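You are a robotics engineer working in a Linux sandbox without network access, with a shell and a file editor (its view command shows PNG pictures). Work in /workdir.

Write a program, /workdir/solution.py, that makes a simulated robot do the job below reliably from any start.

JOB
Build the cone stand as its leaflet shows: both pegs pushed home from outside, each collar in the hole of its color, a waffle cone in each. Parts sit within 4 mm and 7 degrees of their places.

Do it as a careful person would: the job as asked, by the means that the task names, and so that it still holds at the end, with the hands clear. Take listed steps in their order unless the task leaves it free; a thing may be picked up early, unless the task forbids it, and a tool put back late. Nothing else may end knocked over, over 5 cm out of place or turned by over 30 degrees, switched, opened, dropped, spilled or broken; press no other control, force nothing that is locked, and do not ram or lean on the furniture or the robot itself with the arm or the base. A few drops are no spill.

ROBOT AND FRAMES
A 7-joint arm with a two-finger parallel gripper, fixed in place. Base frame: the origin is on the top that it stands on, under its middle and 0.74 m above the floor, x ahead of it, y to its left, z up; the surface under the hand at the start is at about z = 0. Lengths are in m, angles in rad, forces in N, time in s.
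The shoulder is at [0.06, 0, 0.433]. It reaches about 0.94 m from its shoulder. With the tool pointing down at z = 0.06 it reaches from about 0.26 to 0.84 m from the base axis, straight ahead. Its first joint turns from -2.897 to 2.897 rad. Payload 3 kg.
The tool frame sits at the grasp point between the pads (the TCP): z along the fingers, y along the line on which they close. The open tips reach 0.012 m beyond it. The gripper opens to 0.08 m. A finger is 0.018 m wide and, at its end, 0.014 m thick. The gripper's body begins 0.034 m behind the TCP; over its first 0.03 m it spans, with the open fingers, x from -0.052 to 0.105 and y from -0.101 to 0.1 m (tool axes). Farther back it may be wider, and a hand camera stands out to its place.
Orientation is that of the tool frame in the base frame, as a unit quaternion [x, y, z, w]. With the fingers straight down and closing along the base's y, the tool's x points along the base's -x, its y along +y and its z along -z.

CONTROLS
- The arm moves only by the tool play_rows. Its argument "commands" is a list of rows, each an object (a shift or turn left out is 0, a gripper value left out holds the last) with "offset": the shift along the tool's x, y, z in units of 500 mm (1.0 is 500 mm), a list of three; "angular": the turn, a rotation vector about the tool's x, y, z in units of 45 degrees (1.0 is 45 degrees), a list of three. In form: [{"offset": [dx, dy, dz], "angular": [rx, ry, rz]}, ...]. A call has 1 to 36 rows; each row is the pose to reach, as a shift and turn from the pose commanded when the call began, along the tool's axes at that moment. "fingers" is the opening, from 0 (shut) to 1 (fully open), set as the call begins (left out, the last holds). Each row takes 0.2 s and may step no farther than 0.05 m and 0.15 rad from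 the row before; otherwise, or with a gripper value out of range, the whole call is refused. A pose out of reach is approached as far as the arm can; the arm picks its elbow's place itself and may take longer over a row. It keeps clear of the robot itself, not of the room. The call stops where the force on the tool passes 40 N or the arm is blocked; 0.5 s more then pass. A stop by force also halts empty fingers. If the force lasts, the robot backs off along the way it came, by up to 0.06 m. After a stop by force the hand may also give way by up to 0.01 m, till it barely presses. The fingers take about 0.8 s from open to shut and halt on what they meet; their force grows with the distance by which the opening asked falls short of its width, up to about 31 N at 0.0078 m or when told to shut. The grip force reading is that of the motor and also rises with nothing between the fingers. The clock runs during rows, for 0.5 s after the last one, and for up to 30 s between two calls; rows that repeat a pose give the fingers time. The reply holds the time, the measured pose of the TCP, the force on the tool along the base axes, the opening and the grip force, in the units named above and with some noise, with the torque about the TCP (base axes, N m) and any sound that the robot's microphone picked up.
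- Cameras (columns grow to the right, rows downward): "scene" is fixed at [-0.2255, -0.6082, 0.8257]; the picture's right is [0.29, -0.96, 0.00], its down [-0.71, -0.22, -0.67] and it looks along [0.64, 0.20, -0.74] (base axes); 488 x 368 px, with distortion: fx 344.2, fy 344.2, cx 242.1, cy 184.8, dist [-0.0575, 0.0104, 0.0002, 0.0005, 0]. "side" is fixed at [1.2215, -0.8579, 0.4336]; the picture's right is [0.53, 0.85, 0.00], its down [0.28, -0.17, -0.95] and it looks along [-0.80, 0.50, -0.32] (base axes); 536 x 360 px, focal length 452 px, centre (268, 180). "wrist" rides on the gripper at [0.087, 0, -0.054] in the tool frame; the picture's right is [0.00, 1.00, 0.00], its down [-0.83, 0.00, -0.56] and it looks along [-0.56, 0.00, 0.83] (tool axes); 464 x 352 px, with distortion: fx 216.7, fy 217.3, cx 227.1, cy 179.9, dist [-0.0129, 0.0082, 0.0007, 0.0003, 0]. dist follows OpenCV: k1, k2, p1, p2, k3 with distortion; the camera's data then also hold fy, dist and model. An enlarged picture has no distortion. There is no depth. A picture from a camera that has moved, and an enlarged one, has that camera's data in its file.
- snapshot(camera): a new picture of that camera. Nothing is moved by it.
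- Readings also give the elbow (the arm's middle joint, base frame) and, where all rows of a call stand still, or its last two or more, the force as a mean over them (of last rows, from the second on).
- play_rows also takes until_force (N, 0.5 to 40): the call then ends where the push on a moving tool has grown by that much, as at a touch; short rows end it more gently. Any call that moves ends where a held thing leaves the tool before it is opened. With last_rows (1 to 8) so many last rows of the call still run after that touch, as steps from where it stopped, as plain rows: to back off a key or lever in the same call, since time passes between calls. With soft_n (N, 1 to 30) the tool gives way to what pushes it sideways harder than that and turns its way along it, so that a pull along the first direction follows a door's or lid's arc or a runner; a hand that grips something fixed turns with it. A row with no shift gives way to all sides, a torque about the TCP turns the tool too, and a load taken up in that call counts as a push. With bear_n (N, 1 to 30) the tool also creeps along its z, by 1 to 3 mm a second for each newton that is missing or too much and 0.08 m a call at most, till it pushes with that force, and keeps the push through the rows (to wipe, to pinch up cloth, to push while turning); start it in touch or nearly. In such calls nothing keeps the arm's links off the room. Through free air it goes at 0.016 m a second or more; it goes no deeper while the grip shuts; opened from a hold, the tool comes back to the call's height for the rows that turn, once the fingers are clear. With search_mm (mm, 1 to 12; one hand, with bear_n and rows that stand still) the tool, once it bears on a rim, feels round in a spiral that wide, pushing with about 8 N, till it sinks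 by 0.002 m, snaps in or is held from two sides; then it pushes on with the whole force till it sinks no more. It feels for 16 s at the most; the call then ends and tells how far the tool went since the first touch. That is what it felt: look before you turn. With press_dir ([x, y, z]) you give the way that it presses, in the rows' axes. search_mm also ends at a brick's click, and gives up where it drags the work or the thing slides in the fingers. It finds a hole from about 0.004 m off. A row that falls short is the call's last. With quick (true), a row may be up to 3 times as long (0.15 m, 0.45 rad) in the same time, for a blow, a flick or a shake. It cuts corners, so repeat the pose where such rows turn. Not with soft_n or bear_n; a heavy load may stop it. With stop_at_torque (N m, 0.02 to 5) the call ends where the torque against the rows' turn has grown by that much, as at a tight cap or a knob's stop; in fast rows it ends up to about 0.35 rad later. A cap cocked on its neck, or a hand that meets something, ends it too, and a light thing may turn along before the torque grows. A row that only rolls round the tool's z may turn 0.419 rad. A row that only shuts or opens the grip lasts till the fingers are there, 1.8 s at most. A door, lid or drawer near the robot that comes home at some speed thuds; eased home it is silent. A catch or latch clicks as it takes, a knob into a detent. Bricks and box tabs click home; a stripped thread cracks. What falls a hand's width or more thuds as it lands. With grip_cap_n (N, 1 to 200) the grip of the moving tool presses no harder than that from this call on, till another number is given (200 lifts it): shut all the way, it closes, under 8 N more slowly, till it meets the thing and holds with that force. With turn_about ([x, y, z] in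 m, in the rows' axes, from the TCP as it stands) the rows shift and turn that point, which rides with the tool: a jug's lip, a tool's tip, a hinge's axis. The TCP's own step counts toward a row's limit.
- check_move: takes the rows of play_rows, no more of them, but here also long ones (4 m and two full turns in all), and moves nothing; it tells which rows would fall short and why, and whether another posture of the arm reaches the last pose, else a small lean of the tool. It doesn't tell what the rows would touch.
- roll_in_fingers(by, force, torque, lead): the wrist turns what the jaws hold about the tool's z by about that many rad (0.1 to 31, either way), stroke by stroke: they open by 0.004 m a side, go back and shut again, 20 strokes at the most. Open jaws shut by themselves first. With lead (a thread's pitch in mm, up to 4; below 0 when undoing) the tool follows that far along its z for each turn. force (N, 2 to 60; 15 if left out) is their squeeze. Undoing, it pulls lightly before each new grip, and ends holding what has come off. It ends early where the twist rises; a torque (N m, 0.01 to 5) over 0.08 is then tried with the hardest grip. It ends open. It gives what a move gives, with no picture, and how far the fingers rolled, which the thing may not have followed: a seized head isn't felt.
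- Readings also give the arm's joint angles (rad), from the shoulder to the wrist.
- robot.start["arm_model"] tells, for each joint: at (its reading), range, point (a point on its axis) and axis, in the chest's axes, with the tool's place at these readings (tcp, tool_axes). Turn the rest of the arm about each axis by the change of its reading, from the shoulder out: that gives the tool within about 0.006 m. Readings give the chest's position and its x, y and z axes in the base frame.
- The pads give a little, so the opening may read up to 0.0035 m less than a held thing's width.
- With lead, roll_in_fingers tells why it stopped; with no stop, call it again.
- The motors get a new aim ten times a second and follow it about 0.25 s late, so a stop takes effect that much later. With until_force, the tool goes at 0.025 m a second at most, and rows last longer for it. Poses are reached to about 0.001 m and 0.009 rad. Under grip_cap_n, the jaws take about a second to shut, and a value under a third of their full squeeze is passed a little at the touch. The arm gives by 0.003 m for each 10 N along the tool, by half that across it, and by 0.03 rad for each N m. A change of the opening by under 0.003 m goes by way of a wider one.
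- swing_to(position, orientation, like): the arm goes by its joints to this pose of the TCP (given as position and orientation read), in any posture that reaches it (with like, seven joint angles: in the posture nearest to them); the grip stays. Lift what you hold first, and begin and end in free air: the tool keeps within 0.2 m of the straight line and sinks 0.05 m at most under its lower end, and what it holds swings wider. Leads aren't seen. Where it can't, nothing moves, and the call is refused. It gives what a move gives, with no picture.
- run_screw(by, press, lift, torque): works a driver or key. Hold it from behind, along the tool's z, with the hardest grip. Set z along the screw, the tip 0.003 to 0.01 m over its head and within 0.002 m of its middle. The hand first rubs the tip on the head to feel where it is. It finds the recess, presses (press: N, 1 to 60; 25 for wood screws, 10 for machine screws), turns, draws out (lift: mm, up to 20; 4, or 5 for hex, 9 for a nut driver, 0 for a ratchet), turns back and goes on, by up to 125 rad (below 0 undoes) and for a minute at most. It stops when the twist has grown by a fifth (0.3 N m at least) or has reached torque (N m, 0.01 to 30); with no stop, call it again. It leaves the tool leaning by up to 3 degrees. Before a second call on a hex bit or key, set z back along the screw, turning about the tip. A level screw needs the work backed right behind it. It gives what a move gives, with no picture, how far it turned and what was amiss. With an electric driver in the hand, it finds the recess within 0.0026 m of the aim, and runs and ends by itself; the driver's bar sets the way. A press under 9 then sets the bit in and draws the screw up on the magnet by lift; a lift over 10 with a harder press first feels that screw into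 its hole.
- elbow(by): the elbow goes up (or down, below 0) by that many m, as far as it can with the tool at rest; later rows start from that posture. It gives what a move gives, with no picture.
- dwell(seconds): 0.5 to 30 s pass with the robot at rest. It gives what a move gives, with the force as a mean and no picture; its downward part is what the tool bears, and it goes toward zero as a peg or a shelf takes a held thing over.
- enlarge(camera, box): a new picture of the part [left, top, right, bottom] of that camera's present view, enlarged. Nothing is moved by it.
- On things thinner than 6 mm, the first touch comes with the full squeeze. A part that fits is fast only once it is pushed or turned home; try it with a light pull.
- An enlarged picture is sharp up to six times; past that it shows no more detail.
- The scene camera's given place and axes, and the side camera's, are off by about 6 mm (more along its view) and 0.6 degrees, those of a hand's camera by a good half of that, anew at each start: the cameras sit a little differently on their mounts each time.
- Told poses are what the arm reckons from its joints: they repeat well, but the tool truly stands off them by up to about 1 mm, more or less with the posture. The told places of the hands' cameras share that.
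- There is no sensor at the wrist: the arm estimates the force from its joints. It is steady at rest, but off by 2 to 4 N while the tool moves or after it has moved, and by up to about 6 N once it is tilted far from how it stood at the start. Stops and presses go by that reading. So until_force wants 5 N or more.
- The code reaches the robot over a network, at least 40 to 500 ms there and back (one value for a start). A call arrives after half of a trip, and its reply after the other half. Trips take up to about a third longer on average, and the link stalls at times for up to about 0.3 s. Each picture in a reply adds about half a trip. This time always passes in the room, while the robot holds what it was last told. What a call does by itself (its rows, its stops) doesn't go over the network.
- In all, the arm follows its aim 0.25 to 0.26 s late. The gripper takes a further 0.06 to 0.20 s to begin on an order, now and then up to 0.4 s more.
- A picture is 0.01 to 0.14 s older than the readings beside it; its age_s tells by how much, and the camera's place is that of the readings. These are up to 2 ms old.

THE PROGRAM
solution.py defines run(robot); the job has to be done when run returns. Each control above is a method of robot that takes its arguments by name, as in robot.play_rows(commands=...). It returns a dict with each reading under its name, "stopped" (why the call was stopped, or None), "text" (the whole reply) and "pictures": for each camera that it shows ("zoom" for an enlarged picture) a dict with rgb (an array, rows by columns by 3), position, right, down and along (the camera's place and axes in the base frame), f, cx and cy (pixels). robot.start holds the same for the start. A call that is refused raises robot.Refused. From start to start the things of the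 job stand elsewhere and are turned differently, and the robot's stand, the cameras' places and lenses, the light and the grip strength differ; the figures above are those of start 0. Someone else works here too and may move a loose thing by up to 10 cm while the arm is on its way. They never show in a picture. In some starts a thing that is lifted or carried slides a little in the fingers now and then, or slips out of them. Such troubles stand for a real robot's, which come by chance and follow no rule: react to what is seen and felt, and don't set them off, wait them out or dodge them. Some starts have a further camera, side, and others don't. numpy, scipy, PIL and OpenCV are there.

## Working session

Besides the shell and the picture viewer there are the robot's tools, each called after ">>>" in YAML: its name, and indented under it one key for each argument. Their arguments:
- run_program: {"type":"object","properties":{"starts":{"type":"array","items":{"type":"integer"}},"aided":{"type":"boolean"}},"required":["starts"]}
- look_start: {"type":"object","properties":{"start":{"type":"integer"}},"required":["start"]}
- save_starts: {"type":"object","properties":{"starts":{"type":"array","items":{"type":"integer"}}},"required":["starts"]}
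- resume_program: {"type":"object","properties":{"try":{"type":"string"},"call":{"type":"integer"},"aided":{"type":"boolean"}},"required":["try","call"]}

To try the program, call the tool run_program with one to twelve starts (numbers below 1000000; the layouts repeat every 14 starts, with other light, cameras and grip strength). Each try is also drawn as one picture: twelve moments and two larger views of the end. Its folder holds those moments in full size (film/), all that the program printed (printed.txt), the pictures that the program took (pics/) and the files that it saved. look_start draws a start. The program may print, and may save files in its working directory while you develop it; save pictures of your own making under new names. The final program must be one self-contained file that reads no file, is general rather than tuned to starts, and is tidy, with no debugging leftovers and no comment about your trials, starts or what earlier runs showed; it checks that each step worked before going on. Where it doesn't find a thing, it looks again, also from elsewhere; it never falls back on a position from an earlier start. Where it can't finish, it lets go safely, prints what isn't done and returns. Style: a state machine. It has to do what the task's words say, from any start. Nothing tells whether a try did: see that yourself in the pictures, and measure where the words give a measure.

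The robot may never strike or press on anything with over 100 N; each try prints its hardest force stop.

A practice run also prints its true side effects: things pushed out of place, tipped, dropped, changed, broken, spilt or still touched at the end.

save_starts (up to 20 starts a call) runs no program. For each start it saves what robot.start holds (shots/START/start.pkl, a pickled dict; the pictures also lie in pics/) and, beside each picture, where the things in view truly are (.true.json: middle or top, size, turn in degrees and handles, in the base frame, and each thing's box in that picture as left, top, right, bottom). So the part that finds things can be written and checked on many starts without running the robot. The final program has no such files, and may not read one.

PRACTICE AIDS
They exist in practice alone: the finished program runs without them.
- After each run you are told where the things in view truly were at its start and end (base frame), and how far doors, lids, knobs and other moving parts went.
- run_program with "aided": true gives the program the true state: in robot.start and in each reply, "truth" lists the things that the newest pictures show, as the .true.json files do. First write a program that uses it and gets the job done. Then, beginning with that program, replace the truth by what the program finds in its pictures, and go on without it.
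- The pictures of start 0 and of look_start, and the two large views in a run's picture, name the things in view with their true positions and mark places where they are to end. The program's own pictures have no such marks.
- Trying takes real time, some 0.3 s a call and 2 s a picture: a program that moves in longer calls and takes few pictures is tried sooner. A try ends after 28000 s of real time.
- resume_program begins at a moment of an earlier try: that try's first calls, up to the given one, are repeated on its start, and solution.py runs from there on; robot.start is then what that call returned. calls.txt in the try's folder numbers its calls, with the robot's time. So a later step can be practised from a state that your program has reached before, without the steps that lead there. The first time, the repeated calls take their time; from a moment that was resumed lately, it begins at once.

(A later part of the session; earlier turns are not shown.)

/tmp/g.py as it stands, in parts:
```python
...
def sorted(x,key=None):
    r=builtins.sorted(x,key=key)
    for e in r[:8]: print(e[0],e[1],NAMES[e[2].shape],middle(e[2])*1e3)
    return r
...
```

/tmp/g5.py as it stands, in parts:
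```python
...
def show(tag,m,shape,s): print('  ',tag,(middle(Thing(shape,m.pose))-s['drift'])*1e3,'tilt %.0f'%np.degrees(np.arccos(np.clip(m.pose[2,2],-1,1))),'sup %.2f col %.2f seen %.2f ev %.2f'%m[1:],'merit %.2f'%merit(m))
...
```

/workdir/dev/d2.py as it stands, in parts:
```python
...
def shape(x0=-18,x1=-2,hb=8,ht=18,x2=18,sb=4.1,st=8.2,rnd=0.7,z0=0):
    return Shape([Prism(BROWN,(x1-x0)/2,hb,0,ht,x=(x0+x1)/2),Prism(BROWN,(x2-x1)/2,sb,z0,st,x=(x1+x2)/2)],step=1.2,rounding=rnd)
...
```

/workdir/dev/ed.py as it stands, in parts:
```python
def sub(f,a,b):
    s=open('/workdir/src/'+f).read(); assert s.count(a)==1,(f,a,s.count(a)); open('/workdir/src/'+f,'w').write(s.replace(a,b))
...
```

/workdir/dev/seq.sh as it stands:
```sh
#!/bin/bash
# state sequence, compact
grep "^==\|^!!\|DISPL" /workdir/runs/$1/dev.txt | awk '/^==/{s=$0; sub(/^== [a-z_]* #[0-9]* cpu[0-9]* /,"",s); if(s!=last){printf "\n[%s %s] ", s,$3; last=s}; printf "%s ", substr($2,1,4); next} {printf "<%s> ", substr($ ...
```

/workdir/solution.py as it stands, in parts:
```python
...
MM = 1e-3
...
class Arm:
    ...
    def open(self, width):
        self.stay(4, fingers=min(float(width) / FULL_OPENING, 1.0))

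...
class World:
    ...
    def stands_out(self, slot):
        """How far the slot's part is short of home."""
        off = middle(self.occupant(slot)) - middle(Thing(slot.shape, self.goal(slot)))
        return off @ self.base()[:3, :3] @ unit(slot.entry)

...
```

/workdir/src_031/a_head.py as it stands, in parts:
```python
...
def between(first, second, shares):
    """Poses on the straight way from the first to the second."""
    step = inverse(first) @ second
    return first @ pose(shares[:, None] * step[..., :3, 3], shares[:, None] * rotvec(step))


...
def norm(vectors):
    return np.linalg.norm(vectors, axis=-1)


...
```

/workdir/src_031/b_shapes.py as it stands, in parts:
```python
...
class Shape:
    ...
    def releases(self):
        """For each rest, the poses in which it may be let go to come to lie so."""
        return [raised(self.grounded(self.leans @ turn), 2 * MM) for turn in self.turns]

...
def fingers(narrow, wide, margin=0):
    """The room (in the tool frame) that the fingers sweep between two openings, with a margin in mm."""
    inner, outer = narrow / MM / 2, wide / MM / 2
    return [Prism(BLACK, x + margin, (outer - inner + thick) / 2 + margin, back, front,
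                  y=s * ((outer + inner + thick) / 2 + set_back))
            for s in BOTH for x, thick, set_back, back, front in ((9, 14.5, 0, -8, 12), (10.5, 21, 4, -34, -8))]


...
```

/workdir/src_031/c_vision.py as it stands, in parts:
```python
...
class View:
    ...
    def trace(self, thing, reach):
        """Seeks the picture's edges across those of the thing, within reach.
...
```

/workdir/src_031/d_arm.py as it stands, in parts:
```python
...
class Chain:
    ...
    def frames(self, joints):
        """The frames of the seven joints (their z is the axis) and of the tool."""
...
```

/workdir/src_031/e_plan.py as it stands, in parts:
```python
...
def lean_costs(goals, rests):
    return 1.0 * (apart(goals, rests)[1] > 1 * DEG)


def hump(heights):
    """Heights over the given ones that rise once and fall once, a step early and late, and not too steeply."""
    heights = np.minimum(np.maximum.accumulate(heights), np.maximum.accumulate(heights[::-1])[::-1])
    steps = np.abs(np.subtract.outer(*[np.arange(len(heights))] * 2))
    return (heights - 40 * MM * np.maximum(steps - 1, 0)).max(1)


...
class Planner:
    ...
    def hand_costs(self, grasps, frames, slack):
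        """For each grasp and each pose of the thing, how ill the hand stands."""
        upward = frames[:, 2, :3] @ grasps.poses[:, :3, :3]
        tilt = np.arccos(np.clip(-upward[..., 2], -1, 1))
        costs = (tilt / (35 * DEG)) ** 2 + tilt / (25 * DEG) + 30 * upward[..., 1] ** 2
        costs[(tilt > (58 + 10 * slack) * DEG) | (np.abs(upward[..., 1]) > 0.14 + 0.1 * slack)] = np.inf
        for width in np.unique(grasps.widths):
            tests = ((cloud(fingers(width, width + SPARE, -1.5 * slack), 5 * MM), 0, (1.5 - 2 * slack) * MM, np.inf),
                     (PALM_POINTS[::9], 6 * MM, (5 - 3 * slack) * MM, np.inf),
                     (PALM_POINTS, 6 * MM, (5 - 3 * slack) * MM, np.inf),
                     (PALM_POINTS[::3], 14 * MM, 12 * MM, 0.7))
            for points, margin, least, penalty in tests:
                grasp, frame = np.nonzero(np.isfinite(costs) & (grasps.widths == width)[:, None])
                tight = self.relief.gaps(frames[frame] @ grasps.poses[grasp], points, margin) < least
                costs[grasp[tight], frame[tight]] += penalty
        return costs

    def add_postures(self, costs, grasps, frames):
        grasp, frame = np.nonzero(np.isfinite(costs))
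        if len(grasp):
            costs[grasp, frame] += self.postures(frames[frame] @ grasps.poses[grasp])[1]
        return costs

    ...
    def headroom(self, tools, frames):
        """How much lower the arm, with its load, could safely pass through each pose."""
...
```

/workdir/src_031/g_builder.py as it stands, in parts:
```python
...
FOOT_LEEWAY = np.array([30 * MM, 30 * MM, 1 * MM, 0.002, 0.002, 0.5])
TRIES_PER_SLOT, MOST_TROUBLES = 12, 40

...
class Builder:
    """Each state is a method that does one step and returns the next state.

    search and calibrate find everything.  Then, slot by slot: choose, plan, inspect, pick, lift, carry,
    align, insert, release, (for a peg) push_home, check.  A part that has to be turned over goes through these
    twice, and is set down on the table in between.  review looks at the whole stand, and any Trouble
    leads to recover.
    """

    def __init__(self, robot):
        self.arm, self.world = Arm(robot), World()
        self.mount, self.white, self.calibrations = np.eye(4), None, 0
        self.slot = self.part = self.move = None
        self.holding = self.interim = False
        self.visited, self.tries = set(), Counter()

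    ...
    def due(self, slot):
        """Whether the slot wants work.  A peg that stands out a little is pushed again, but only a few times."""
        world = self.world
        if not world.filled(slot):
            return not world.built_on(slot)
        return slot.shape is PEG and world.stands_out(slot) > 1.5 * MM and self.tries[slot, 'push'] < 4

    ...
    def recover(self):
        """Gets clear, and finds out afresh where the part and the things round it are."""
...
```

```bash
cd /workdir && n=$(grep -n "== plan.*cone in the purple" runs/031_start35/dev.txt | head -1 | cut -d: -f1); sed -n "$n,\$p" runs/031_start35/dev.txt | grep -v "^   #" | cut -c1-140 | head -110
```

```text
== plan #329 cpu194 cone in the purple collar
   plan cone interim w25 [ 790.3 -298.    93.9] tilt -50 cam 175 [ 151.4 -371.5   50.2] tilt 36 cam 180
== inspect #329 cpu197 cone in the purple collar (interim)
   pic 105 #332 f216
     ctray None sup 0.00 col 0.00 seen 0.00 d [0. 0. 0.] 0.0 
     cone True sup 0.83 col 0.67 seen 0.21 d [-1.7  0.4 -0.2] 0.0 ERR [-1.5  0.6  0.2] yaw 5.4 tilt 179.9/0
     cone True sup 0.60 col 0.75 seen 0.19 d [-1.9 -0.6 -0.2] 0.0 ERR [-1.8  0.1  0.1] yaw 10.2 tilt 179.9/0
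     cone None sup 0.00 col 0.00 seen 0.00 d [0. 0. 0.] 0.0 ERR [ 0.3 -0.3  0.5] yaw -5.5 tilt 179.9/0
     cone True sup 0.75 col 0.50 seen 0.17 d [-3.8 -3.5 -0. ] 0.0 ERR [-3.9 -2.3  0.3] yaw 8.3 tilt 179.8/0
== search #332 cpu198 cone in the purple collar (interim)
== choose #332 cpu198 cone in the purple collar (interim)
== plan #332 cpu198 cone in the purple collar (interim)
   plan cone interim w25 [ 790.  -298.8   91.7] tilt -55 cam 175 [ 149.5 -371.5   48.5] tilt 31 cam 180
== inspect #332 cpu201 cone in the purple collar (interim)
   pic 106 #335 f216
     ctray None sup 0.00 col 0.00 seen 0.00 d [0. 0. 0.] 0.0 
     cone True sup 0.81 col 0.75 seen 0.14 d [ 0.   0.2 -0. ] 0.0 ERR [-1.5  0.9  0.1] yaw 5.4 tilt 179.9/0
     cone None sup 0.60 col 0.75 seen 0.19 d [0. 0. 0.] 0.0 ERR [-1.8  0.1  0.1] yaw 10.2 tilt 179.9/0
     cone None sup 0.00 col 0.00 seen 0.00 d [0. 0. 0.] 0.0 ERR [ 0.3 -0.3  0.5] yaw -5.5 tilt 179.9/0
     cone None sup 0.75 col 0.50 seen 0.17 d [0. 0. 0.] 0.0 ERR [-3.9 -2.3  0.3] yaw 8.3 tilt 179.8/0
== pick #335 cpu201 cone in the purple collar (interim)
   pic 107 #337 f216
     ctray None sup 0.00 col 0.00 seen 0.00 d [0. 0. 0.] 0.0 
     cone True sup 0.86 col 0.78 seen 0.40 d [ 0.8 -1.   0. ] 0.1 ERR [-0.7 -0.1  0.1] yaw 5.4 tilt 179.8/0
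     cone True sup 0.90 col 0.80 seen 0.39 d [ 4.4 -0.2  0.2] 0.1 ERR [ 2.6 -0.2  0.3] yaw 26.8 tilt 179.9/0
     cone None sup 0.00 col 0.00 seen 0.00 d [0. 0. 0.] 0.0 ERR [ 0.3 -0.3  0.5] yaw -5.5 tilt 179.9/0
     cone True sup 0.57 col 0.67 seen 0.26 d [ 0.4  0.6 -0.1] 0.1 ERR [-3.5 -1.6  0.2] yaw 8.3 tilt 179.8/0
   pic 108 #338 f251
     cone True sup 0.81 col 0.84 seen 0.42 d [ 4.1 -0.4  0.2] 0.1 ERR [ 6.7 -0.6  0.6] yaw 30.2 tilt 179.9/0
== choose #338 cpu202 cone in the purple collar (interim)
== plan #338 cpu202 cone in the purple collar (interim)
   plan cone interim w25 [ 789.5 -384.1   93.8] tilt -50 cam -175 [ 131.9 -351.    50.3] tilt 36 cam -180
== inspect #338 cpu206 cone in the purple collar (interim)
   pic 109 #341 f216
     ctray None sup 0.00 col 0.00 seen 0.00 d [0. 0. 0.] 0.0 
     cone True sup 0.81 col 0.74 seen 0.19 d [-1.1 -0.2 -0.1] 0.0 ERR [-1.8 -0.3  0. ] yaw 5.4 tilt 179.8/0
     cone True sup 0.84 col 0.65 seen 0.21 d [-10.4  -2.3  -0. ] 0.0 ERR [-3.7 -2.9  0.5] yaw 28.0 tilt 179.9/0
     cone True sup 0.75 col 0.90 seen 0.17 d [-1.5  0.5 -0.1] 0.0 ERR [-1.2  0.2  0.3] yaw -5.5 tilt 179.9/0
     cone None sup 0.00 col 0.00 seen 0.00 d [0. 0. 0.] 0.0 ERR [-3.5 -1.6  0.2] yaw 8.3 tilt 179.8/0
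== search #341 cpu208 cone in the purple collar (interim)
== choose #341 cpu208 cone in the purple collar (interim)
== plan #341 cpu208 cone in the purple collar (interim)
   plan cone interim w25 [ 789.9 -302.2   91.3] tilt -50 cam 178 [ 148.8 -371.5   46.6] tilt 36 cam -180
== inspect #341 cpu212 cone in the purple collar (interim)
   pic 110 #344 f216
     ctray None sup 0.00 col 0.00 seen 0.00 d [0. 0. 0.] 0.0 
     cone True sup 0.88 col 0.65 seen 0.19 d [ 0.2  0.8 -0.1] 0.0 ERR [-1.6  0.5 -0. ] yaw 5.4 tilt 179.8/0
     cone True sup 0.75 col 0.65 seen 0.18 d [-0.3  2.8 -0. ] 0.0 ERR [-4.  -0.1  0.5] yaw 26.2 tilt 179.9/0
     cone None sup 0.00 col 0.00 seen 0.00 d [0. 0. 0.] 0.0 ERR [-1.2  0.2  0.3] yaw -5.5 tilt 179.9/0
     cone True sup 0.80 col 0.48 seen 0.18 d [ 0.2 -0.6 -0. ] 0.0 ERR [-3.3 -2.2  0.2] yaw 8.3 tilt 179.8/0
== pick #344 cpu213 cone in the purple collar (interim)
   pic 111 #347 f216
     ctray None sup 0.00 col 0.00 seen 0.00 d [0. 0. 0.] 0.0 
     cone True sup 0.87 col 0.77 seen 0.54 d [ 1.  -0.9  0.3] 0.0 ERR [-0.6 -0.3  0.3] yaw 5.4 tilt 179.8/0
     cone True sup 0.57 col 0.76 seen 0.44 d [ 1.6  0.2 -0.2] 0.0 ERR [-2.5  0.1  0.3] yaw 26.2 tilt 179.9/0
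     cone None sup 0.00 col 0.00 seen 0.00 d [0. 0. 0.] 0.0 ERR [-1.2  0.2  0.3] yaw -5.5 tilt 179.9/0
     cone True sup 0.87 col 0.76 seen 0.41 d [ 2.8  2.5 -0.3] 0.1 ERR [-0.5  0.3 -0.1] yaw 4.4 tilt 179.7/0
   pic 112 #348 f255
     cone True sup 0.58 col 0.84 seen 0.56 d [ 9.5 -0.7  0.3] 0.1 ERR [ 7.1 -0.6  0.6] yaw 37.1 tilt 179.8/0
== choose #348 cpu215 cone in the purple collar (interim)
== plan #348 cpu215 cone in the purple collar (interim)
   plan cone interim w25 [ 791.2 -384.1   91.9] tilt -55 cam -175 [ 130.  -351.    48.5] tilt 31 cam 180
== inspect #348 cpu219 cone in the purple collar (interim)
   pic 113 #350 f216
     ctray None sup 0.00 col 0.00 seen 0.00 d [0. 0. 0.] 0.0 
     cone None sup 0.87 col 0.77 seen 0.54 d [0. 0. 0.] 0.0 ERR [-0.6 -0.3  0.3] yaw 5.4 tilt 179.8/0
     cone True sup 0.67 col 0.89 seen 0.13 d [-11.6  -3.   -0. ] 0.0 ERR [-4.5 -3.7  0.6] yaw 34.9 tilt 179.8/0
     cone None sup 0.00 col 0.00 seen 0.00 d [0. 0. 0.] 0.0 ERR [-1.2  0.2  0.3] yaw -5.5 tilt 179.9/0
     cone None sup 0.00 col 0.00 seen 0.00 d [0. 0. 0.] 0.0 ERR [-0.5  0.3 -0.1] yaw 4.4 tilt 179.7/0
== search #350 cpu220 cone in the purple collar (interim)
== choose #350 cpu220 cone in the purple collar (interim)
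== plan #350 cpu220 cone in the purple collar (interim)
   plan cone interim w25 [ 791.  -299.8   93.7] tilt -35 cam 110 [ 147.6 -277.    47.1] tilt 51 cam -140
== inspect #350 cpu223 cone in the purple collar (interim)
   pic 114 #354 f216
     ctray True sup 0.90 col 0.74 seen 0.16 d [-0.5 -0.5  0. ] 0.0 
     cone True sup 0.78 col 0.92 seen 0.52 d [ 0.3 -0.3  0. ] 0.0 ERR [-0.3 -0.6  0.3] yaw 5.4 tilt 179.8/0
     cone True sup 0.80 col 0.85 seen 0.58 d [ 4.3  3.2 -0.1] 0.1 ERR [-0.2 -0.5  0.5] yaw 35.1 tilt 179.9/0
     cone True sup 0.79 col 0.81 seen 0.45 d [ 1.  -1.   0.1] 0.0 ERR [-0.2 -0.9  0.4] yaw -5.5 tilt 179.9/0
     cone None sup 0.00 col 0.00 seen 0.00 d [0. 0. 0.] 0.0 ERR [-0.5  0.3 -0.1] yaw 4.4 tilt 179.7/0
== search #354 cpu225 cone in the purple collar (interim)
== choose #354 cpu225 cone in the purple collar (interim)
== plan #354 cpu225 cone in the purple collar (interim)
   plan cone interim w25 [ 790.  -300.4   94.1] tilt -50 cam -175 [ 151.4 -371.5   50.2] tilt 36 cam -180
== inspect #354 cpu229 cone in the purple collar (interim)
   pic 115 #357 f216
     ctray None sup 0.00 col 0.00 seen 0.00 d [0. 0. 0.] 0.0 
     cone True sup 0.82 col 0.81 seen 0.17 d [ 0.1  1.3 -0.1] 0.0 ERR [-0.2  0.6  0.2] yaw 5.4 tilt 179.8/0
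     cone True sup 0.84 col 0.66 seen 0.19 d [-1.1  1.  -0.1] 0.0 ERR [-1.3  0.5  0.4] yaw 35.1 tilt 179.9/0
     cone None sup 0.00 col 0.00 seen 0.00 d [0. 0. 0.] 0.0 ERR [-0.2 -0.9  0.4] yaw -5.5 tilt 179.9/0
     cone True sup 0.85 col 0.58 seen 0.21 d [-0.2 -0.2 -0. ] 0.0 ERR [-0.7  0.1 -0.1] yaw 4.4 tilt 179.7/0
== pick #357 cpu231 cone in the purple collar (interim)
   pic 116 #360 f216
     ctray None sup 0.00 col 0.00 seen 0.00 d [0. 0. 0.] 0.0 
     cone True sup 0.84 col 0.79 seen 0.34 d [-0.2 -0.9 -0.1] 0.1 ERR [-0.4 -0.2  0.1] yaw 5.4 tilt 179.8/0
     cone True sup 0.60 col 0.75 seen 0.46 d [ 1.1 -0.4 -0.1] 0.0 ERR [-0.2  0.2  0.3] yaw 35.1 tilt 179.9/0
     cone None sup 0.00 col 0.00 seen 0.00 d [0. 0. 0.] 0.0 ERR [-0.2 -0.9  0.4] yaw -5.5 tilt 179.9/0
     cone True sup 0.82 col 0.73 seen 0.56 d [-0.1  0.3 -0. ] 0.0 ERR [-0.8  0.4 -0.2] yaw 4.4 tilt 179.7/0
   pic 117 #361 f276
     cone True sup 0.87 col 0.87 seen 0.47 d [ 0.5 -0.1 -0.3] 0.0 ERR [0.3 0.1 0. ] yaw 26.6 tilt 179.9/0
== lift #363 cpu233 cone in the purple collar (interim)
== carry #364 cpu233 cone in the purple collar (interim)
== align #368 cpu233 cone in the purple collar (interim)
     TRUTH waffle cone [ 130. -371.   67.] yaw -19.0 tilt 71
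   pic 118 #369 f216
     in hand True sup 0.82 col 0.93 seen 0.69 d [ 0.7 -0.3  4.5] [  0.2 -13.4   0.1] ERR [-1.3 -0.7 -3.4] yaw 82.0 tilt 107.1/71
== redirect #369 cpu234 cone in the purple collar (interim)
== set_aside #369 cpu234 cone in the purple collar (interim)
== carry #369 cpu234 cone in the purple collar (interim)
== align #371 cpu234 cone in the purple collar (interim)
```

```bash
cd /workdir && cat > tmp/e1.py <<'EOF'
exec(open('/workdir/dev/ed.py').read())
sub('e_plan.py',"""        costs[(tilt > (58""","""        costs += 9 * np.maximum(-upward[..., 0] - 0.62, 0)  # a camera that looks level tells distances poorly
        costs[(tilt > (58""")
sub('g_builder.py',"TRIES_PER_SLOT, MOST_TROUBLES = 12, 40","TRIES_PER_SLOT, MOST_TROUBLES = 20, 40")
sub('g_builder.py',"world.stands_out(slot) > 1.5 * MM","world.stands_out(slot) > 1.2 * MM")
EOF
python3 tmp/e1.py; dev/mk.sh final; awk 'length>120{print FILENAME":"FNR": "length": "$0}' src/*.py; python3 -m pyflakes solution.py 2>&1 | head; python3 - <<'EOF'
import re,ast,collections
s=open('/workdir/solution.py').read()
t=ast.parse(s)
names=collections.Counter(re.findall(r'[A-Za-z_][A-Za-z_0-9]*',s))
defs=set()
for n in ast.walk(t):
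    if isinstance(n,(ast.FunctionDef,ast.ClassDef)): defs.add(n.name)
    if isinstance(n,ast.Name) and isinstance(n.ctx,ast.Store): defs.add(n.id)
    if isinstance(n,ast.Attribute) and isinstance(n.ctx,ast.Store): defs.add(n.attr)
    if isinstance(n,ast.arg): defs.add(n.arg)
print([d for d in defs if names[d]<2])
# unused locals
for f in ast.walk(t):
    if isinstance(f,ast.FunctionDef):
        st={n.id for n in ast.walk(f) if isinstance(n,ast.Name) and isinstance(n.ctx,ast.Store)}|{a.arg for a in f.args.args}
        ld={n.id for n in ast.walk(f) if isinstance(n,ast.Name) and isinstance(n.ctx,ast.Load)}
        u=st-ld-{'_','self'}
        if u: print(f.name,u)
# attributes stored but never loaded
st={n.attr for n in ast.walk(t) if isinstance(n,ast.Attribute) and isinstance(n.ctx,ast.Store)}
ld={n.attr for n in ast.walk(t) if isinstance(n,ast.Attribute) and isinstance(n.ctx,ast.Load)}
print(st-ld)
EOF
```

```text
1953 solution.py
src/b_shapes.py:244: 121:                        step=2, rounding=0.3, symmetry=24, rests=((0, 0, 0), (0, 90, 0), (180, 0, 0)), leans=((0, 8, 0),),
src/c_vision.py:157: 121:         return np.array([cv2.dilate(layer, np.ones((3, 3), np.uint8), iterations=1 + (self.f > 300)) for layer in marks])
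src/c_vision.py:181: 124:         slopes = np.stack([np.mean([cv2.remap(slope, line, None, cv2.INTER_LINEAR) for line in lines.astype(np.float32)], 0)
src/c_vision.py:202: 121:         """For the thing's edge points in sight: whether the picture has an edge there, the way across, and the trace."""
src/c_vision.py:263: 121:     """Close fits from starts shifted along the axes of a basis, for edges that are easily taken for their neighbours."""
src/d_arm.py:81: 126:         awkward = (np.maximum(0.4 - room, 0) ** 2).sum(1) * 25 + 0.3 * joints[:, 4] ** 2 + 0.03 * (joints[:, 6] - centre) ** 2
src/e_plan.py:76: 125:             self.maps[margin] = cv2.dilate(square, cv2.getStructuringElement(cv2.MORPH_CROSS, (3, 3)), iterations=cells // 2)
src/e_plan.py:172: 121:         costs = costs + self.add_postures(self.hand_costs(grasps, goals, 1), grasps, goals)[0] + lean_costs(goals, rests)
src/e_plan.py:201: 126:                 yield *np.broadcast_arrays(spots @ releases[:, None] @ shape.twins, spots @ rest @ shape.twins), costs[chosen]
src/e_plan.py:231: 122:         """A tool pose from which the camera sees the target, clear of the fingers, from about this far, way and slant."""
src/e_plan.py:270: 122:         tools[:, 2, 3] = np.maximum(tools[:, 2, 3], hump(tools[:, 2, 3] - self.headroom(tools, self.chain.frames(taken))))
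src/g_builder.py:189: 126:         return patches + [(point, 0.19, missing) for point in sorted(sweep, key=lambda at: norm(at - lost[0]) if lost else 0)]
src/g_builder.py:338: 125:         """Measures how the part lies in the fingers; True if it was seen.  The odder a slide, the clearer it has to show."""
python3.13: No module named pyflakes
[]
set()
```

```bash
cd /workdir && cat > tmp/e2.py <<'EOF'
exec(open('/workdir/dev/ed.py').read())
sub('b_shapes.py',"""                       step=2, rounding=0.3, symmetry=24, rests=((0, 0, 0), (0, 90, 0), (180, 0, 0)), leans=((0, 8, 0),),
""","""                       step=2, rounding=0.3, symmetry=24,
                       rests=((0, 0, 0), (0, 90, 0), (180, 0, 0)), leans=((0, 8, 0),),
""")
sub('c_vision.py',"""        return np.array([cv2.dilate(layer, np.ones((3, 3), np.uint8), iterations=1 + (self.f > 300)) for layer in marks])
""","""        widen = np.ones((5, 5) if self.f > 300 else (3, 3), np.uint8)
        return np.array([cv2.dilate(layer, widen) for layer in marks])
""")
sub('c_vision.py',"""        slopes = np.stack([np.mean([cv2.remap(slope, line, None, cv2.INTER_LINEAR) for line in lines.astype(np.float32)], 0)
""","""        lines = lines.astype(np.float32)
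        slopes = np.stack([np.mean([cv2.remap(slope, line, None, cv2.INTER_LINEAR) for line in lines], 0)
""")
sub('c_vision.py','''"""For the thing's edge points in sight: whether the picture has an edge there, the way across, and the trace."""''','''"""For the thing's edge points in sight: whether an edge is found there, the way across, and the trace."""''')
sub('c_vision.py','''"""Close fits from starts shifted along the axes of a basis, for edges that are easily taken for their neighbours."""''','''"""Close fits from poses shifted along the axes of a basis, as an edge is easily taken for its neighbour."""''')
sub('d_arm.py',"""        awkward = (np.maximum(0.4 - room, 0) ** 2).sum(1) * 25 + 0.3 * joints[:, 4] ** 2 + 0.03 * (joints[:, 6] - centre) ** 2
""","""        awkward = 25 * (np.maximum(0.4 - room, 0) ** 2).sum(1)
        awkward += 0.3 * joints[:, 4] ** 2 + 0.03 * (joints[:, 6] - centre) ** 2
""")
sub('e_plan.py',"""            self.maps[margin] = cv2.dilate(square, cv2.getStructuringElement(cv2.MORPH_CROSS, (3, 3)), iterations=cells // 2)
""","""            cross = cv2.getStructuringElement(cv2.MORPH_CROSS, (3, 3))
            self.maps[margin] = cv2.dilate(square, cross, iterations=cells // 2)
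""")
sub('e_plan.py',"""        costs = costs + self.add_postures(self.hand_costs(grasps, goals, 1), grasps, goals)[0] + lean_costs(goals, rests)
""","""        costs = costs + lean_costs(goals, rests)
        costs += self.add_postures(self.hand_costs(grasps, goals, 1), grasps, goals)[0]
""")
sub('e_plan.py',"""                yield *np.broadcast_arrays(spots @ releases[:, None] @ shape.twins, spots @ rest @ shape.twins), costs[chosen]
""","""                poses = np.broadcast_arrays(spots @ releases[:, None] @ shape.twins, spots @ rest @ shape.twins)
                yield *poses, costs[chosen]
""")
sub('e_plan.py','''"""A tool pose from which the camera sees the target, clear of the fingers, from about this far, way and slant."""''','''"""A tool pose whose camera sees the target, clear of the fingers, from about this distance, yaw and slant."""''')
sub('e_plan.py',"""        tools[:, 2, 3] = np.maximum(tools[:, 2, 3], hump(tools[:, 2, 3] - self.headroom(tools, self.chain.frames(taken))))
""","""        needed = hump(tools[:, 2, 3] - self.headroom(tools, self.chain.frames(taken)))
        tools[:, 2, 3] = np.maximum(tools[:, 2, 3], needed)
""")
sub('g_builder.py',"""        return patches + [(point, 0.19, missing) for point in sorted(sweep, key=lambda at: norm(at - lost[0]) if lost else 0)]
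""","""        sweep = sorted(sweep, key=lambda point: norm(point - lost[0]) if lost else 0)
        return patches + [(point, 0.19, missing) for point in sweep]
""")
sub('g_builder.py','''"""Measures how the part lies in the fingers; True if it was seen.  The odder a slide, the clearer it has to show."""''','''"""Measures how the part lies in the fingers; True if it was seen.  An odd slide has to show clearly."""''')
sub('g_builder.py',"""    twice, and is set down on the table in between.  review looks at the whole stand, and any Trouble
    leads to recover.
""","""    twice, and is set down on the table in between.  shove frees a part that cannot be gripped where it lies;
    redirect and set_aside deal with one that has slid in the fingers.  review looks at the whole stand before
    finish, and any Trouble leads to recover.
""")
EOF
python3 tmp/e2.py; dev/mk.sh; awk 'length>120{print FILENAME":"FNR": "length": "$0}' src/*.py; grep -n -i "start\b\|starts\|trial\|run \|runs" src/*.py | grep "#\|\"\"\""
```

```text
2083 solution.py
src/a_head.py:74:    """Poses along a chain of poses, at most a step and a turn apart, that start and end gently."""
src/c_vision.py:114:        """For each of 8 directions, how clearly an edge runs across it at each pixel."""
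src/d_arm.py:56:        """The postures that the robot takes by itself as it runs through the poses."""
src/d_arm.py:127:        """Runs through the poses; False if it is stopped or falls short."""
src/d_arm.py:137:        """Runs along chains of poses in free air; False if it falls short."""
src/e_plan.py:5:RUN_UP, SHOVE = 42 * MM, 60 * MM  # how far from a thing a push starts, and how far it takes it
src/g_builder.py:157:        """Where the held part is to go, and the way from there to where it starts to go in."""
src/g_builder.py:321:        """Draws the part out of where it is.  If it sticks or starts to slip, it is put back."""
src/g_builder.py:368:        """Looks at the part in the hand and at its place, and brings it to where it starts to go in."""
```

>>> run_program:
  starts: [39,40,41,42,43,44]
  aided: true

```text
start 39: the program ran to its end; ended at 1345 s after 535 calls; force stops 0; side effects: none; picture: runs/032_start39/film.png
truly, at the start (base frame, m): slate foot middle [0.416, -0.334, 0.012], turned 1.0 degrees; drip dish middle [0.047, -0.322, 0.021], turned 0.0 degrees; upright middle [0.007, -0.232, 0.076], turned 0.0 degrees; locking peg middle [0.009, -0.482, 0.019], turned 0.0 degrees; drip dish middle [0.047, -0.407, 0.021], turned 0.0 degrees; upright middle [0.062, -0.232, 0.076], turned 0.0 degrees; locking peg middle [0.075, -0.482, 0.019], turned 180.0 degrees; cone rack middle [0.172, -0.343, 0.022], turned 90.0 degrees; cone collar middle [0.654, -0.467, 0.019], turned 0.0 degrees; waffle cone middle [0.748, -0.467, 0.07], turned 0.0 degrees; cone collar middle [0.654, -0.383, 0.019], turned 0.0 degrees; waffle cone middle [0.748, -0.383, 0.07], turned 0.0 degrees; cone collar middle [0.654, -0.299, 0.019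], turned 0.0 degrees; waffle cone middle [0.748, -0.299, 0.07], turned 0.0 degrees; cone collar middle [0.654, -0.215, 0.019], turned 0.0 degrees; waffle cone middle [0.748, -0.215, 0.07], turned 0.0 degrees
truly, at the end (base frame, m): slate foot middle [0.415, -0.334, 0.012], turned 1.0 degrees; drip dish middle [0.352, -0.337, 0.027], turned 1.0 degrees; upright middle [0.555, -0.331, 0.071], turned 1.0 degrees; locking peg middle [0.557, -0.332, 0.123], turned -179.0 degrees; drip dish middle [0.477, -0.334, 0.027], turned -179.0 degrees; upright middle [0.275, -0.337, 0.071], turned 1.0 degrees; locking peg middle [0.272, -0.337, 0.123], turned 1.0 degrees; cone rack middle [0.416, -0.334, 0.11], turned 1.0 degrees; cone collar middle [0.385, -0.335, 0.115], turned -8.0 degrees; waffle cone middle [0.508, -0.331, 0.103], turned 103.0 degrees; cone collar middle [0.508, -0.331, 0.115], turned -5.0 degrees; waffle cone middle [0.385, -0.335, 0.103], turned 52.0 degrees; cone collar middle [0.323, -0.337, 0.115], turned 6.0 degrees; waffle cone middle [0.323, -0.337, 0.103], turned 100.0 degrees; cone collar middle [0.446, -0.334, 0.115], turned 4.0 degrees; waffle cone middle [0.446, -0.334, 0.102], turned 97.0 degrees
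insert: the right dish did not go in
carry: the arm was stopped (stopped in row 17: the held thing left the tool; the commanded pose is now the measured one)
The cone stand is built.
cpu 244 calls 535 pics 167

start 40: the program ran to its end; ended at 1257 s after 518 calls; force stops 0; side effects: none; picture: runs/032_start40/film.png
truly, at the start (base frame, m): slate foot middle [0.452, -0.332, 0.012], turned -9.0 degrees; drip dish middle [0.094, -0.322, 0.021], turned -2.0 degrees; upright middle [0.057, -0.231, 0.076], turned -2.0 degrees; locking peg middle [0.051, -0.481, 0.019], turned -2.0 degrees; drip dish middle [0.092, -0.407, 0.021], turned -2.0 degrees; upright middle [0.112, -0.233, 0.076], turned -2.0 degrees; locking peg middle [0.117, -0.483, 0.019], turned 178.0 degrees; cone rack middle [0.219, -0.347, 0.022], turned 88.0 degrees; cone collar middle [0.704, -0.467, 0.019], turned 0.0 degrees; waffle cone middle [0.798, -0.467, 0.07], turned 0.0 degrees; cone collar middle [0.704, -0.383, 0.019], turned 0.0 degrees; waffle cone middle [0.798, -0.383, 0.07], turned 0.0 degrees; cone collar middle [0.704, -0.299, 0.019], turned 0.0 degrees; waffle cone middle [0.798, -0.299, 0.07], turned 0.0 degrees; cone collar middle [0.704, -0.215, 0.019], turned 0.0 degrees; waffle cone middle [0.798, -0.215, 0.07], turned 0.0 degrees
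truly, at the end (base frame, m): slate foot middle [0.454, -0.333, 0.012], turned -8.0 degrees; drip dish middle [0.393, -0.325, 0.027], turned 172.0 degrees; upright middle [0.592, -0.354, 0.071], turned -8.0 degrees; locking peg middle [0.595, -0.354, 0.123], turned 172.0 degrees; drip dish middle [0.514, -0.341, 0.027], turned 172.0 degrees; upright middle [0.315, -0.314, 0.071], turned -8.0 degrees; locking peg middle [0.313, -0.313, 0.123], turned -8.0 degrees; cone rack middle [0.453, -0.334, 0.11], turned -8.0 degrees; cone collar middle [0.422, -0.329, 0.115], turned -18.0 degrees; waffle cone middle [0.546, -0.347, 0.103], turned 102.0 degrees; cone collar middle [0.546, -0.347, 0.115], turned -16.0 degrees; waffle cone middle [0.422, -0.329, 0.103], turned 106.0 degrees; cone collar middle [0.361, -0.32, 0.115], turned 7.0 degrees; waffle cone middle [0.361, -0.32, 0.103], turned 121.0 degrees; cone collar middle [0.485, -0.338, 0.115], turned 59.0 degrees; waffle cone middle [0.485, -0.338, 0.103], turned 135.0 degrees
pick: the way is not free (None)
The cone stand is built.
cpu 224 calls 518 pics 162

start 41: the program ran to its end; ended at 1281 s after 509 calls; force stops 0; side effects: none; picture: runs/032_start41/film.png
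truly, at the start (base frame, m): slate foot middle [0.459, -0.332, 0.012], turned -6.0 degrees; drip dish middle [0.095, -0.307, 0.021], turned -4.0 degrees; upright middle [0.061, -0.215, 0.076], turned -4.0 degrees; locking peg middle [0.047, -0.464, 0.019], turned -4.0 degrees; drip dish middle [0.09, -0.392, 0.021], turned -4.0 degrees; upright middle [0.116, -0.218, 0.076], turned -4.0 degrees; locking peg middle [0.113, -0.469, 0.019], turned 176.0 degrees; cone rack middle [0.219, -0.336, 0.022], turned 86.0 degrees; cone collar middle [0.704, -0.467, 0.019], turned 0.0 degrees; waffle cone middle [0.798, -0.467, 0.07], turned 0.0 degrees; cone collar middle [0.704, -0.383, 0.019], turned 0.0 degrees; waffle cone middle [0.798, -0.383, 0.07], turned 0.0 degrees; cone collar middle [0.704, -0.299, 0.019], turned 0.0 degrees; waffle cone middle [0.798, -0.299, 0.07], turned 0.0 degrees; cone collar middle [0.704, -0.215, 0.019], turned 0.0 degrees; waffle cone middle [0.798, -0.215, 0.07], turned 0.0 degrees
truly, at the end (base frame, m): slate foot middle [0.459, -0.332, 0.012], turned -6.0 degrees; drip dish middle [0.397, -0.326, 0.027], turned 174.0 degrees; upright middle [0.598, -0.345, 0.071], turned -6.0 degrees; locking peg middle [0.6, -0.345, 0.123], turned 174.0 degrees; drip dish middle [0.52, -0.338, 0.027], turned 175.0 degrees; upright middle [0.32, -0.318, 0.071], turned -6.0 degrees; locking peg middle [0.317, -0.317, 0.123], turned -6.0 degrees; cone rack middle [0.459, -0.331, 0.11], turned -6.0 degrees; cone collar middle [0.428, -0.328, 0.115], turned -3.0 degrees; waffle cone middle [0.551, -0.341, 0.103], turned 46.0 degrees; cone collar middle [0.551, -0.341, 0.115], turned -6.0 degrees; waffle cone middle [0.428, -0.328, 0.103], turned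 98.0 degrees; cone collar middle [0.366, -0.322, 0.115], turned 16.0 degrees; waffle cone middle [0.366, -0.322, 0.103], turned 117.0 degrees; cone collar middle [0.49, -0.334, 0.115], turned 132.0 degrees; waffle cone middle [0.49, -0.334, 0.103], turned 106.0 degrees
The cone stand is built.
cpu 213 calls 509 pics 158

start 42: the program ran to its end; ended at 1274 s after 517 calls; force stops 0; side effects: none; picture: runs/032_start42/film.png
truly, at the start (base frame, m): slate foot middle [0.467, -0.29, 0.012], turned 0.0 degrees; drip dish middle [0.097, -0.322, 0.021], turned 0.0 degrees; upright middle [0.057, -0.232, 0.076], turned 0.0 degrees; locking peg middle [0.059, -0.482, 0.019], turned 0.0 degrees; drip dish middle [0.097, -0.407, 0.021], turned 0.0 degrees; upright middle [0.112, -0.232, 0.076], turned 0.0 degrees; locking peg middle [0.125, -0.482, 0.019], turned 180.0 degrees; cone rack middle [0.222, -0.343, 0.022], turned 90.0 degrees; cone collar middle [0.704, -0.467, 0.019], turned 0.0 degrees; waffle cone middle [0.798, -0.467, 0.07], turned 0.0 degrees; cone collar middle [0.704, -0.383, 0.019], turned 0.0 degrees; waffle cone middle [0.798, -0.383, 0.07], turned 0.0 degrees; cone collar middle [0.704, -0.299, 0.019], turned 0.0 degrees; waffle cone middle [0.798, -0.299, 0.07], turned 0.0 degrees; cone collar middle [0.704, -0.215, 0.019], turned 0.0 degrees; waffle cone middle [0.798, -0.215, 0.07], turned 0.0 degrees
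truly, at the end (base frame, m): slate foot middle [0.47, -0.291, 0.012], turned 0.0 degrees; drip dish middle [0.409, -0.291, 0.027], turned -179.0 degrees; upright middle [0.61, -0.29, 0.071], turned 1.0 degrees; locking peg middle [0.613, -0.29, 0.123], turned -179.0 degrees; drip dish middle [0.533, -0.291, 0.027], turned -180.0 degrees; upright middle [0.33, -0.292, 0.071], turned 0.0 degrees; locking peg middle [0.327, -0.292, 0.123], turned 3.0 degrees; cone rack middle [0.471, -0.291, 0.11], turned 1.0 degrees; cone collar middle [0.44, -0.291, 0.115], turned 3.0 degrees; waffle cone middle [0.563, -0.29, 0.103], turned 44.0 degrees; cone collar middle [0.563, -0.29, 0.115], turned 3.0 degrees; waffle cone middle [0.501, -0.29, 0.103], turned 104.0 degrees; cone collar middle [0.379, -0.291, 0.115], turned -179.0 degrees; waffle cone middle [0.379, -0.291, 0.103], turned 177.0 degrees; cone collar middle [0.501, -0.29, 0.115], turned 24.0 degrees; waffle cone middle [0.44, -0.291, 0.103], turned -143.0 degrees
The cone stand is built.
cpu 246 calls 517 pics 165

start 43: the program ran to its end; ended at 1487 s after 511 calls; force stops 0; side effects: none; picture: runs/032_start43/film.png
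truly, at the start (base frame, m): slate foot middle [0.412, -0.293, 0.012], turned -5.0 degrees; drip dish middle [0.044, -0.325, 0.021], turned 3.0 degrees; upright middle [-0.001, -0.237, 0.076], turned 3.0 degrees; locking peg middle [0.015, -0.487, 0.019], turned 3.0 degrees; drip dish middle [0.049, -0.41, 0.021], turned 3.0 degrees; upright middle [0.054, -0.234, 0.076], turned 3.0 degrees; locking peg middle [0.081, -0.483, 0.019], turned -177.0 degrees; cone rack middle [0.17, -0.338, 0.022], turned 93.0 degrees; cone collar middle [0.654, -0.467, 0.019], turned 0.0 degrees; waffle cone middle [0.748, -0.467, 0.07], turned 0.0 degrees; cone collar middle [0.654, -0.383, 0.019], turned 0.0 degrees; waffle cone middle [0.748, -0.383, 0.07], turned 0.0 degrees; cone collar middle [0.654, -0.299, 0.019], turned 0.0 degrees; waffle cone middle [0.748, -0.299, 0.07], turned 0.0 degrees; cone collar middle [0.654, -0.215, 0.019], turned 0.0 degrees; waffle cone middle [0.748, -0.215, 0.07], turned 0.0 degrees
truly, at the end (base frame, m): slate foot middle [0.412, -0.293, 0.012], turned -5.0 degrees; drip dish middle [0.35, -0.289, 0.027], turned 175.0 degrees; upright middle [0.551, -0.305, 0.071], turned -5.0 degrees; locking peg middle [0.554, -0.305, 0.123], turned 174.0 degrees; drip dish middle [0.473, -0.298, 0.027], turned 176.0 degrees; upright middle [0.273, -0.282, 0.071], turned -5.0 degrees; locking peg middle [0.27, -0.282, 0.123], turned -5.0 degrees; cone rack middle [0.412, -0.294, 0.11], turned -5.0 degrees; cone collar middle [0.381, -0.292, 0.115], turned -12.0 degrees; waffle cone middle [0.504, -0.302, 0.103], turned 167.0 degrees; cone collar middle [0.505, -0.302, 0.115], turned 6.0 degrees; waffle cone middle [0.443, -0.296, 0.103], turned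 115.0 degrees; cone collar middle [0.319, -0.287, 0.115], turned -161.0 degrees; waffle cone middle [0.319, -0.287, 0.103], turned 153.0 degrees; cone collar middle [0.443, -0.296, 0.115], turned 112.0 degrees; waffle cone middle [0.381, -0.292, 0.103], turned -163.0 degrees
carry: the arm was stopped (stopped in row 21: the held thing left the tool; the commanded pose is now the measured one)
carry: the arm was stopped (stopped in row 9: the held thing left the tool; the commanded pose is now the measured one)
carry: the arm was stopped (stopped in row 28: the held thing left the tool; the commanded pose is now the measured one)
align: the way is not free (stopped in row 1: the held thing left the tool; the commanded pose is now the measured one)
The cone stand is built.
cpu 273 calls 511 pics 164

start 44: the program ran to its end; ended at 1526 s after 581 calls; force stops 0; side effects: none; picture: runs/032_start44/film.png
truly, at the start (base frame, m): slate foot middle [0.404, -0.312, 0.012], turned 4.0 degrees; drip dish middle [0.053, -0.318, 0.021], turned 0.0 degrees; upright middle [0.013, -0.228, 0.076], turned 0.0 degrees; locking peg middle [0.014, -0.478, 0.019], turned 0.0 degrees; drip dish middle [0.052, -0.403, 0.021], turned 0.0 degrees; upright middle [0.068, -0.228, 0.076], turned 0.0 degrees; locking peg middle [0.08, -0.478, 0.019], turned 180.0 degrees; cone rack middle [0.178, -0.339, 0.022], turned 90.0 degrees; cone collar middle [0.654, -0.467, 0.019], turned 0.0 degrees; waffle cone middle [0.748, -0.467, 0.07], turned 0.0 degrees; cone collar middle [0.654, -0.383, 0.019], turned 0.0 degrees; waffle cone middle [0.748, -0.383, 0.07], turned 0.0 degrees; cone collar middle [0.654, -0.299, 0.019], turned 0.0 degrees; waffle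 cone middle [0.748, -0.299, 0.07], turned 0.0 degrees; cone collar middle [0.654, -0.215, 0.019], turned 0.0 degrees; waffle cone middle [0.748, -0.215, 0.07], turned 0.0 degrees
truly, at the end (base frame, m): slate foot middle [0.405, -0.312, 0.012], turned 4.0 degrees; drip dish middle [0.343, -0.317, 0.027], turned 4.0 degrees; upright middle [0.544, -0.301, 0.071], turned 4.0 degrees; locking peg middle [0.546, -0.3, 0.123], turned -176.0 degrees; drip dish middle [0.467, -0.308, 0.027], turned -176.0 degrees; upright middle [0.265, -0.323, 0.071], turned 4.0 degrees; locking peg middle [0.262, -0.323, 0.123], turned 4.0 degrees; cone rack middle [0.404, -0.311, 0.11], turned 5.0 degrees; cone collar middle [0.373, -0.313, 0.115], turned -12.0 degrees; waffle cone middle [0.498, -0.304, 0.103], turned 130.0 degrees; cone collar middle [0.498, -0.304, 0.115], turned -8.0 degrees; waffle cone middle [0.374, -0.313, 0.103], turned 92.0 degrees; cone collar middle [0.311, -0.318, 0.115], turned 28.0 degrees; waffle cone middle [0.311, -0.318, 0.103], turned 107.0 degrees; cone collar middle [0.434, -0.308, 0.115], turned 2.0 degrees; waffle cone middle [0.434, -0.308, 0.103], turned -132.0 degrees
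pick: the way is not free (None)
The cone stand is built.
cpu 291 calls 581 pics 186
```

```bash
cd /workdir; ls runs/032_start39 | head -20; for s in 39 40 41 42 43 44; do echo "--- $s"; dev/seq.sh 032_start$s | grep "TROU\|sear\|redi\|set_\|shov" | cut -c1-330; done; grep -B22 -A3 "way is not free (None" runs/032_start40/dev.txt | cut -c1-200
```

```text
calls.txt
dev.txt
film
film.png
pics
printed.txt
rec.pkl
solution.py
--- 39
sear sear cali sear sear sear cali sear sear sear choo 
[left dish #44] plan insp <     DISPLACED> sear sear choo plan insp pick lift carr alig inse rele chec choo 
[right dish #77] plan insp pick lift carr alig inse <!! TROUBLE the right dish did not go in> reco carr alig inse rele chec choo 
[cone in the black collar #420] insp pick lift carr <!! TROUBLE the arm was stopped (stopped in row 17: the held > reco sear sear choo plan insp pick lift carr alig inse rele chec choo 
--- 40
sear sear cali sear sear sear cali sear sear sear choo 
[cone in the black collar (interim) #388] insp pick <!! TROUBLE the way is not free (None)> reco sear sear choo plan insp sear choo plan insp pick lift carr alig inse rele chec choo plan 
--- 41
sear sear cali sear sear sear cali sear sear sear choo 
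--- 42
sear sear cali sear sear sear cali sear sear sear choo 
[right dish #63] plan insp <     DISPLACED> sear sear choo plan insp pick lift carr alig inse rele chec choo 
[cone in the purple collar (interim) #310] insp <     DISPLACED> sear sear choo plan insp pick lift carr alig inse rele chec choo plan 
--- 43
sear sear cali sear sear sear cali sear sear sear choo 
[right dish #61] plan insp pick lift carr <!! TROUBLE the arm was stopped (stopped in row 21: the held > reco sear sear choo plan insp pick lift carr alig inse rele chec choo 
[black collar #258] plan insp pick lift carr <!! TROUBLE the arm was stopped (stopped in row 9: the held t> reco sear sear choo plan insp pick lift carr alig inse rele chec choo 
[cone in the pink collar (interim) #364] insp pick lift carr <!! TROUBLE the arm was stopped (stopped in row 28: the held > reco sear sear choo plan 
[cone in the black collar #423] insp pick sear sear choo plan insp pick lift carr alig inse rele chec choo 
[cone in the blue collar (interim) #457] insp pick lift carr alig <!! TROUBLE the way is not free (stopped in row 1: the held t> reco sear sear choo plan 
--- 44
sear sear cali sear sear sear cali sear sear sear choo 
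[left dish #44] plan insp pick <     DISPLACED> sear sear choo plan insp pick lift carr alig inse rele chec choo 
[cone in the pink collar #373] insp pick lift carr alig set_ 
[cone in the pink collar (interim) #386] carr alig inse rele chec choo sear sear choo 
[cone in the black collar (interim) #449] insp pick <!! TROUBLE the way is not free (None)> reco sear sear choo plan insp pick lift carr alig inse rele chec choo plan 
   pic 120 #388 f307
     rack True sup 0.77 col 0.66 seen 0.22 d [-1.   0.1  0.2] 0.2 ERR [-0.1  0.3 -0.1] yaw -0.3 tilt 0.3/0
     pink True sup 0.58 col 0.67 seen 0.26 d [-0.8  0.1 -0.2] 0.7 ERR [ 0.3 -0.5  0.1] yaw -4.8 tilt 0.6/0
     cone True sup 0.80 col 0.58 seen 0.80 d [-1.   0.9 -0.3] 0.6 ERR [ 0.1  0.5 -0.6] yaw 5.0 tilt 0.9/180
== choose #388 cpu149 cone in the pink collar
== plan #388 cpu149 cone in the black collar
   plan cone interim w25 [ 797.5 -217.6   91.1] tilt -40 cam -114 [ 129.8 -339.5   46.6] tilt 46 cam -160
== inspect #388 cpu152 cone in the black collar (interim)
   #389 t941 15 finge=0.49 [ 796.1 -217.3  198.8] F [-0.6 -2.7 -1.2] w38.9 q357 0.3 0.5 1.1 -1.9  
   pic 121 #390 f216
     ctray True sup 0.69 col 0.76 seen 0.13 d [ 0.4 -1.4 -0.1] 0.1 
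     cone True sup 0.75 col 0.76 seen 0.33 d [-2.  -3.9  0. ] 0.1 ERR [-2.5 -4.5 -0.1] yaw 18.9 tilt 180.0/0
== pick #390 cpu153 cone in the black collar (interim)
   #391 t944 6  [ 795.3 -221.8  199.6] F [ 0.3 -2.7 -2.8] w38.9 q357 0.3 0.4 1.3 -2.0  
   #392 t947 12 until=10 [ 794.9 -222.   151.2] F [-0.2 -2.2 -1.1] w38.9 q357 0.3 0.4 1.3 -2.0  
   pic 122 #393 f216
     ctray True sup 0.60 col 0.92 seen 0.22 d [ 0.1 -0.8 -0.1] 0.1 
     cone True sup 0.87 col 0.73 seen 0.74 d [ 2.1  3.7 -0.2] 0.0 ERR [-0.4 -0.8 -0.3] yaw 18.9 tilt 179.9/0
   pic 123 #394 f300
     cone True sup 0.87 col 0.72 seen 0.73 d [ 0.1  0.2 -0.2] 0.0 ERR [-0.3 -0.6 -0.5] yaw 21.1 tilt 179.9/0
   #395 t949 4  [ 797.2 -217.8  151.1] F [-0.8 -2.7 -0.6] w38.9 q357 0.3 0.4 1.3 -2.0  
   #396 t952 14 until=10 [ 795.7 -217.6  114.6] F [-1.6 -2.8 -1.2] w38.9 q357 0.5 0.2 1.4 -1.9  out of reach, approached as far as the arm can: row 9 (row 9: the arm is stretched; short by 0.005 m and
!! TROUBLE the way is not free (None)
== recover #396 cpu154 cone in the black collar (interim)
   #397 t953 4  [ 795.7 -217.4  114.4] F [-1.8 -3.6 -0.4] w38.9 q357 0.5 0.2 1.4 -1.9  
   #398 t955 8  [ 796.1 -217.9  219.1] F [-0.7 -3.5 -1.3] w38.9 q357 0.6 0.2 1.3 -1.9  
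```

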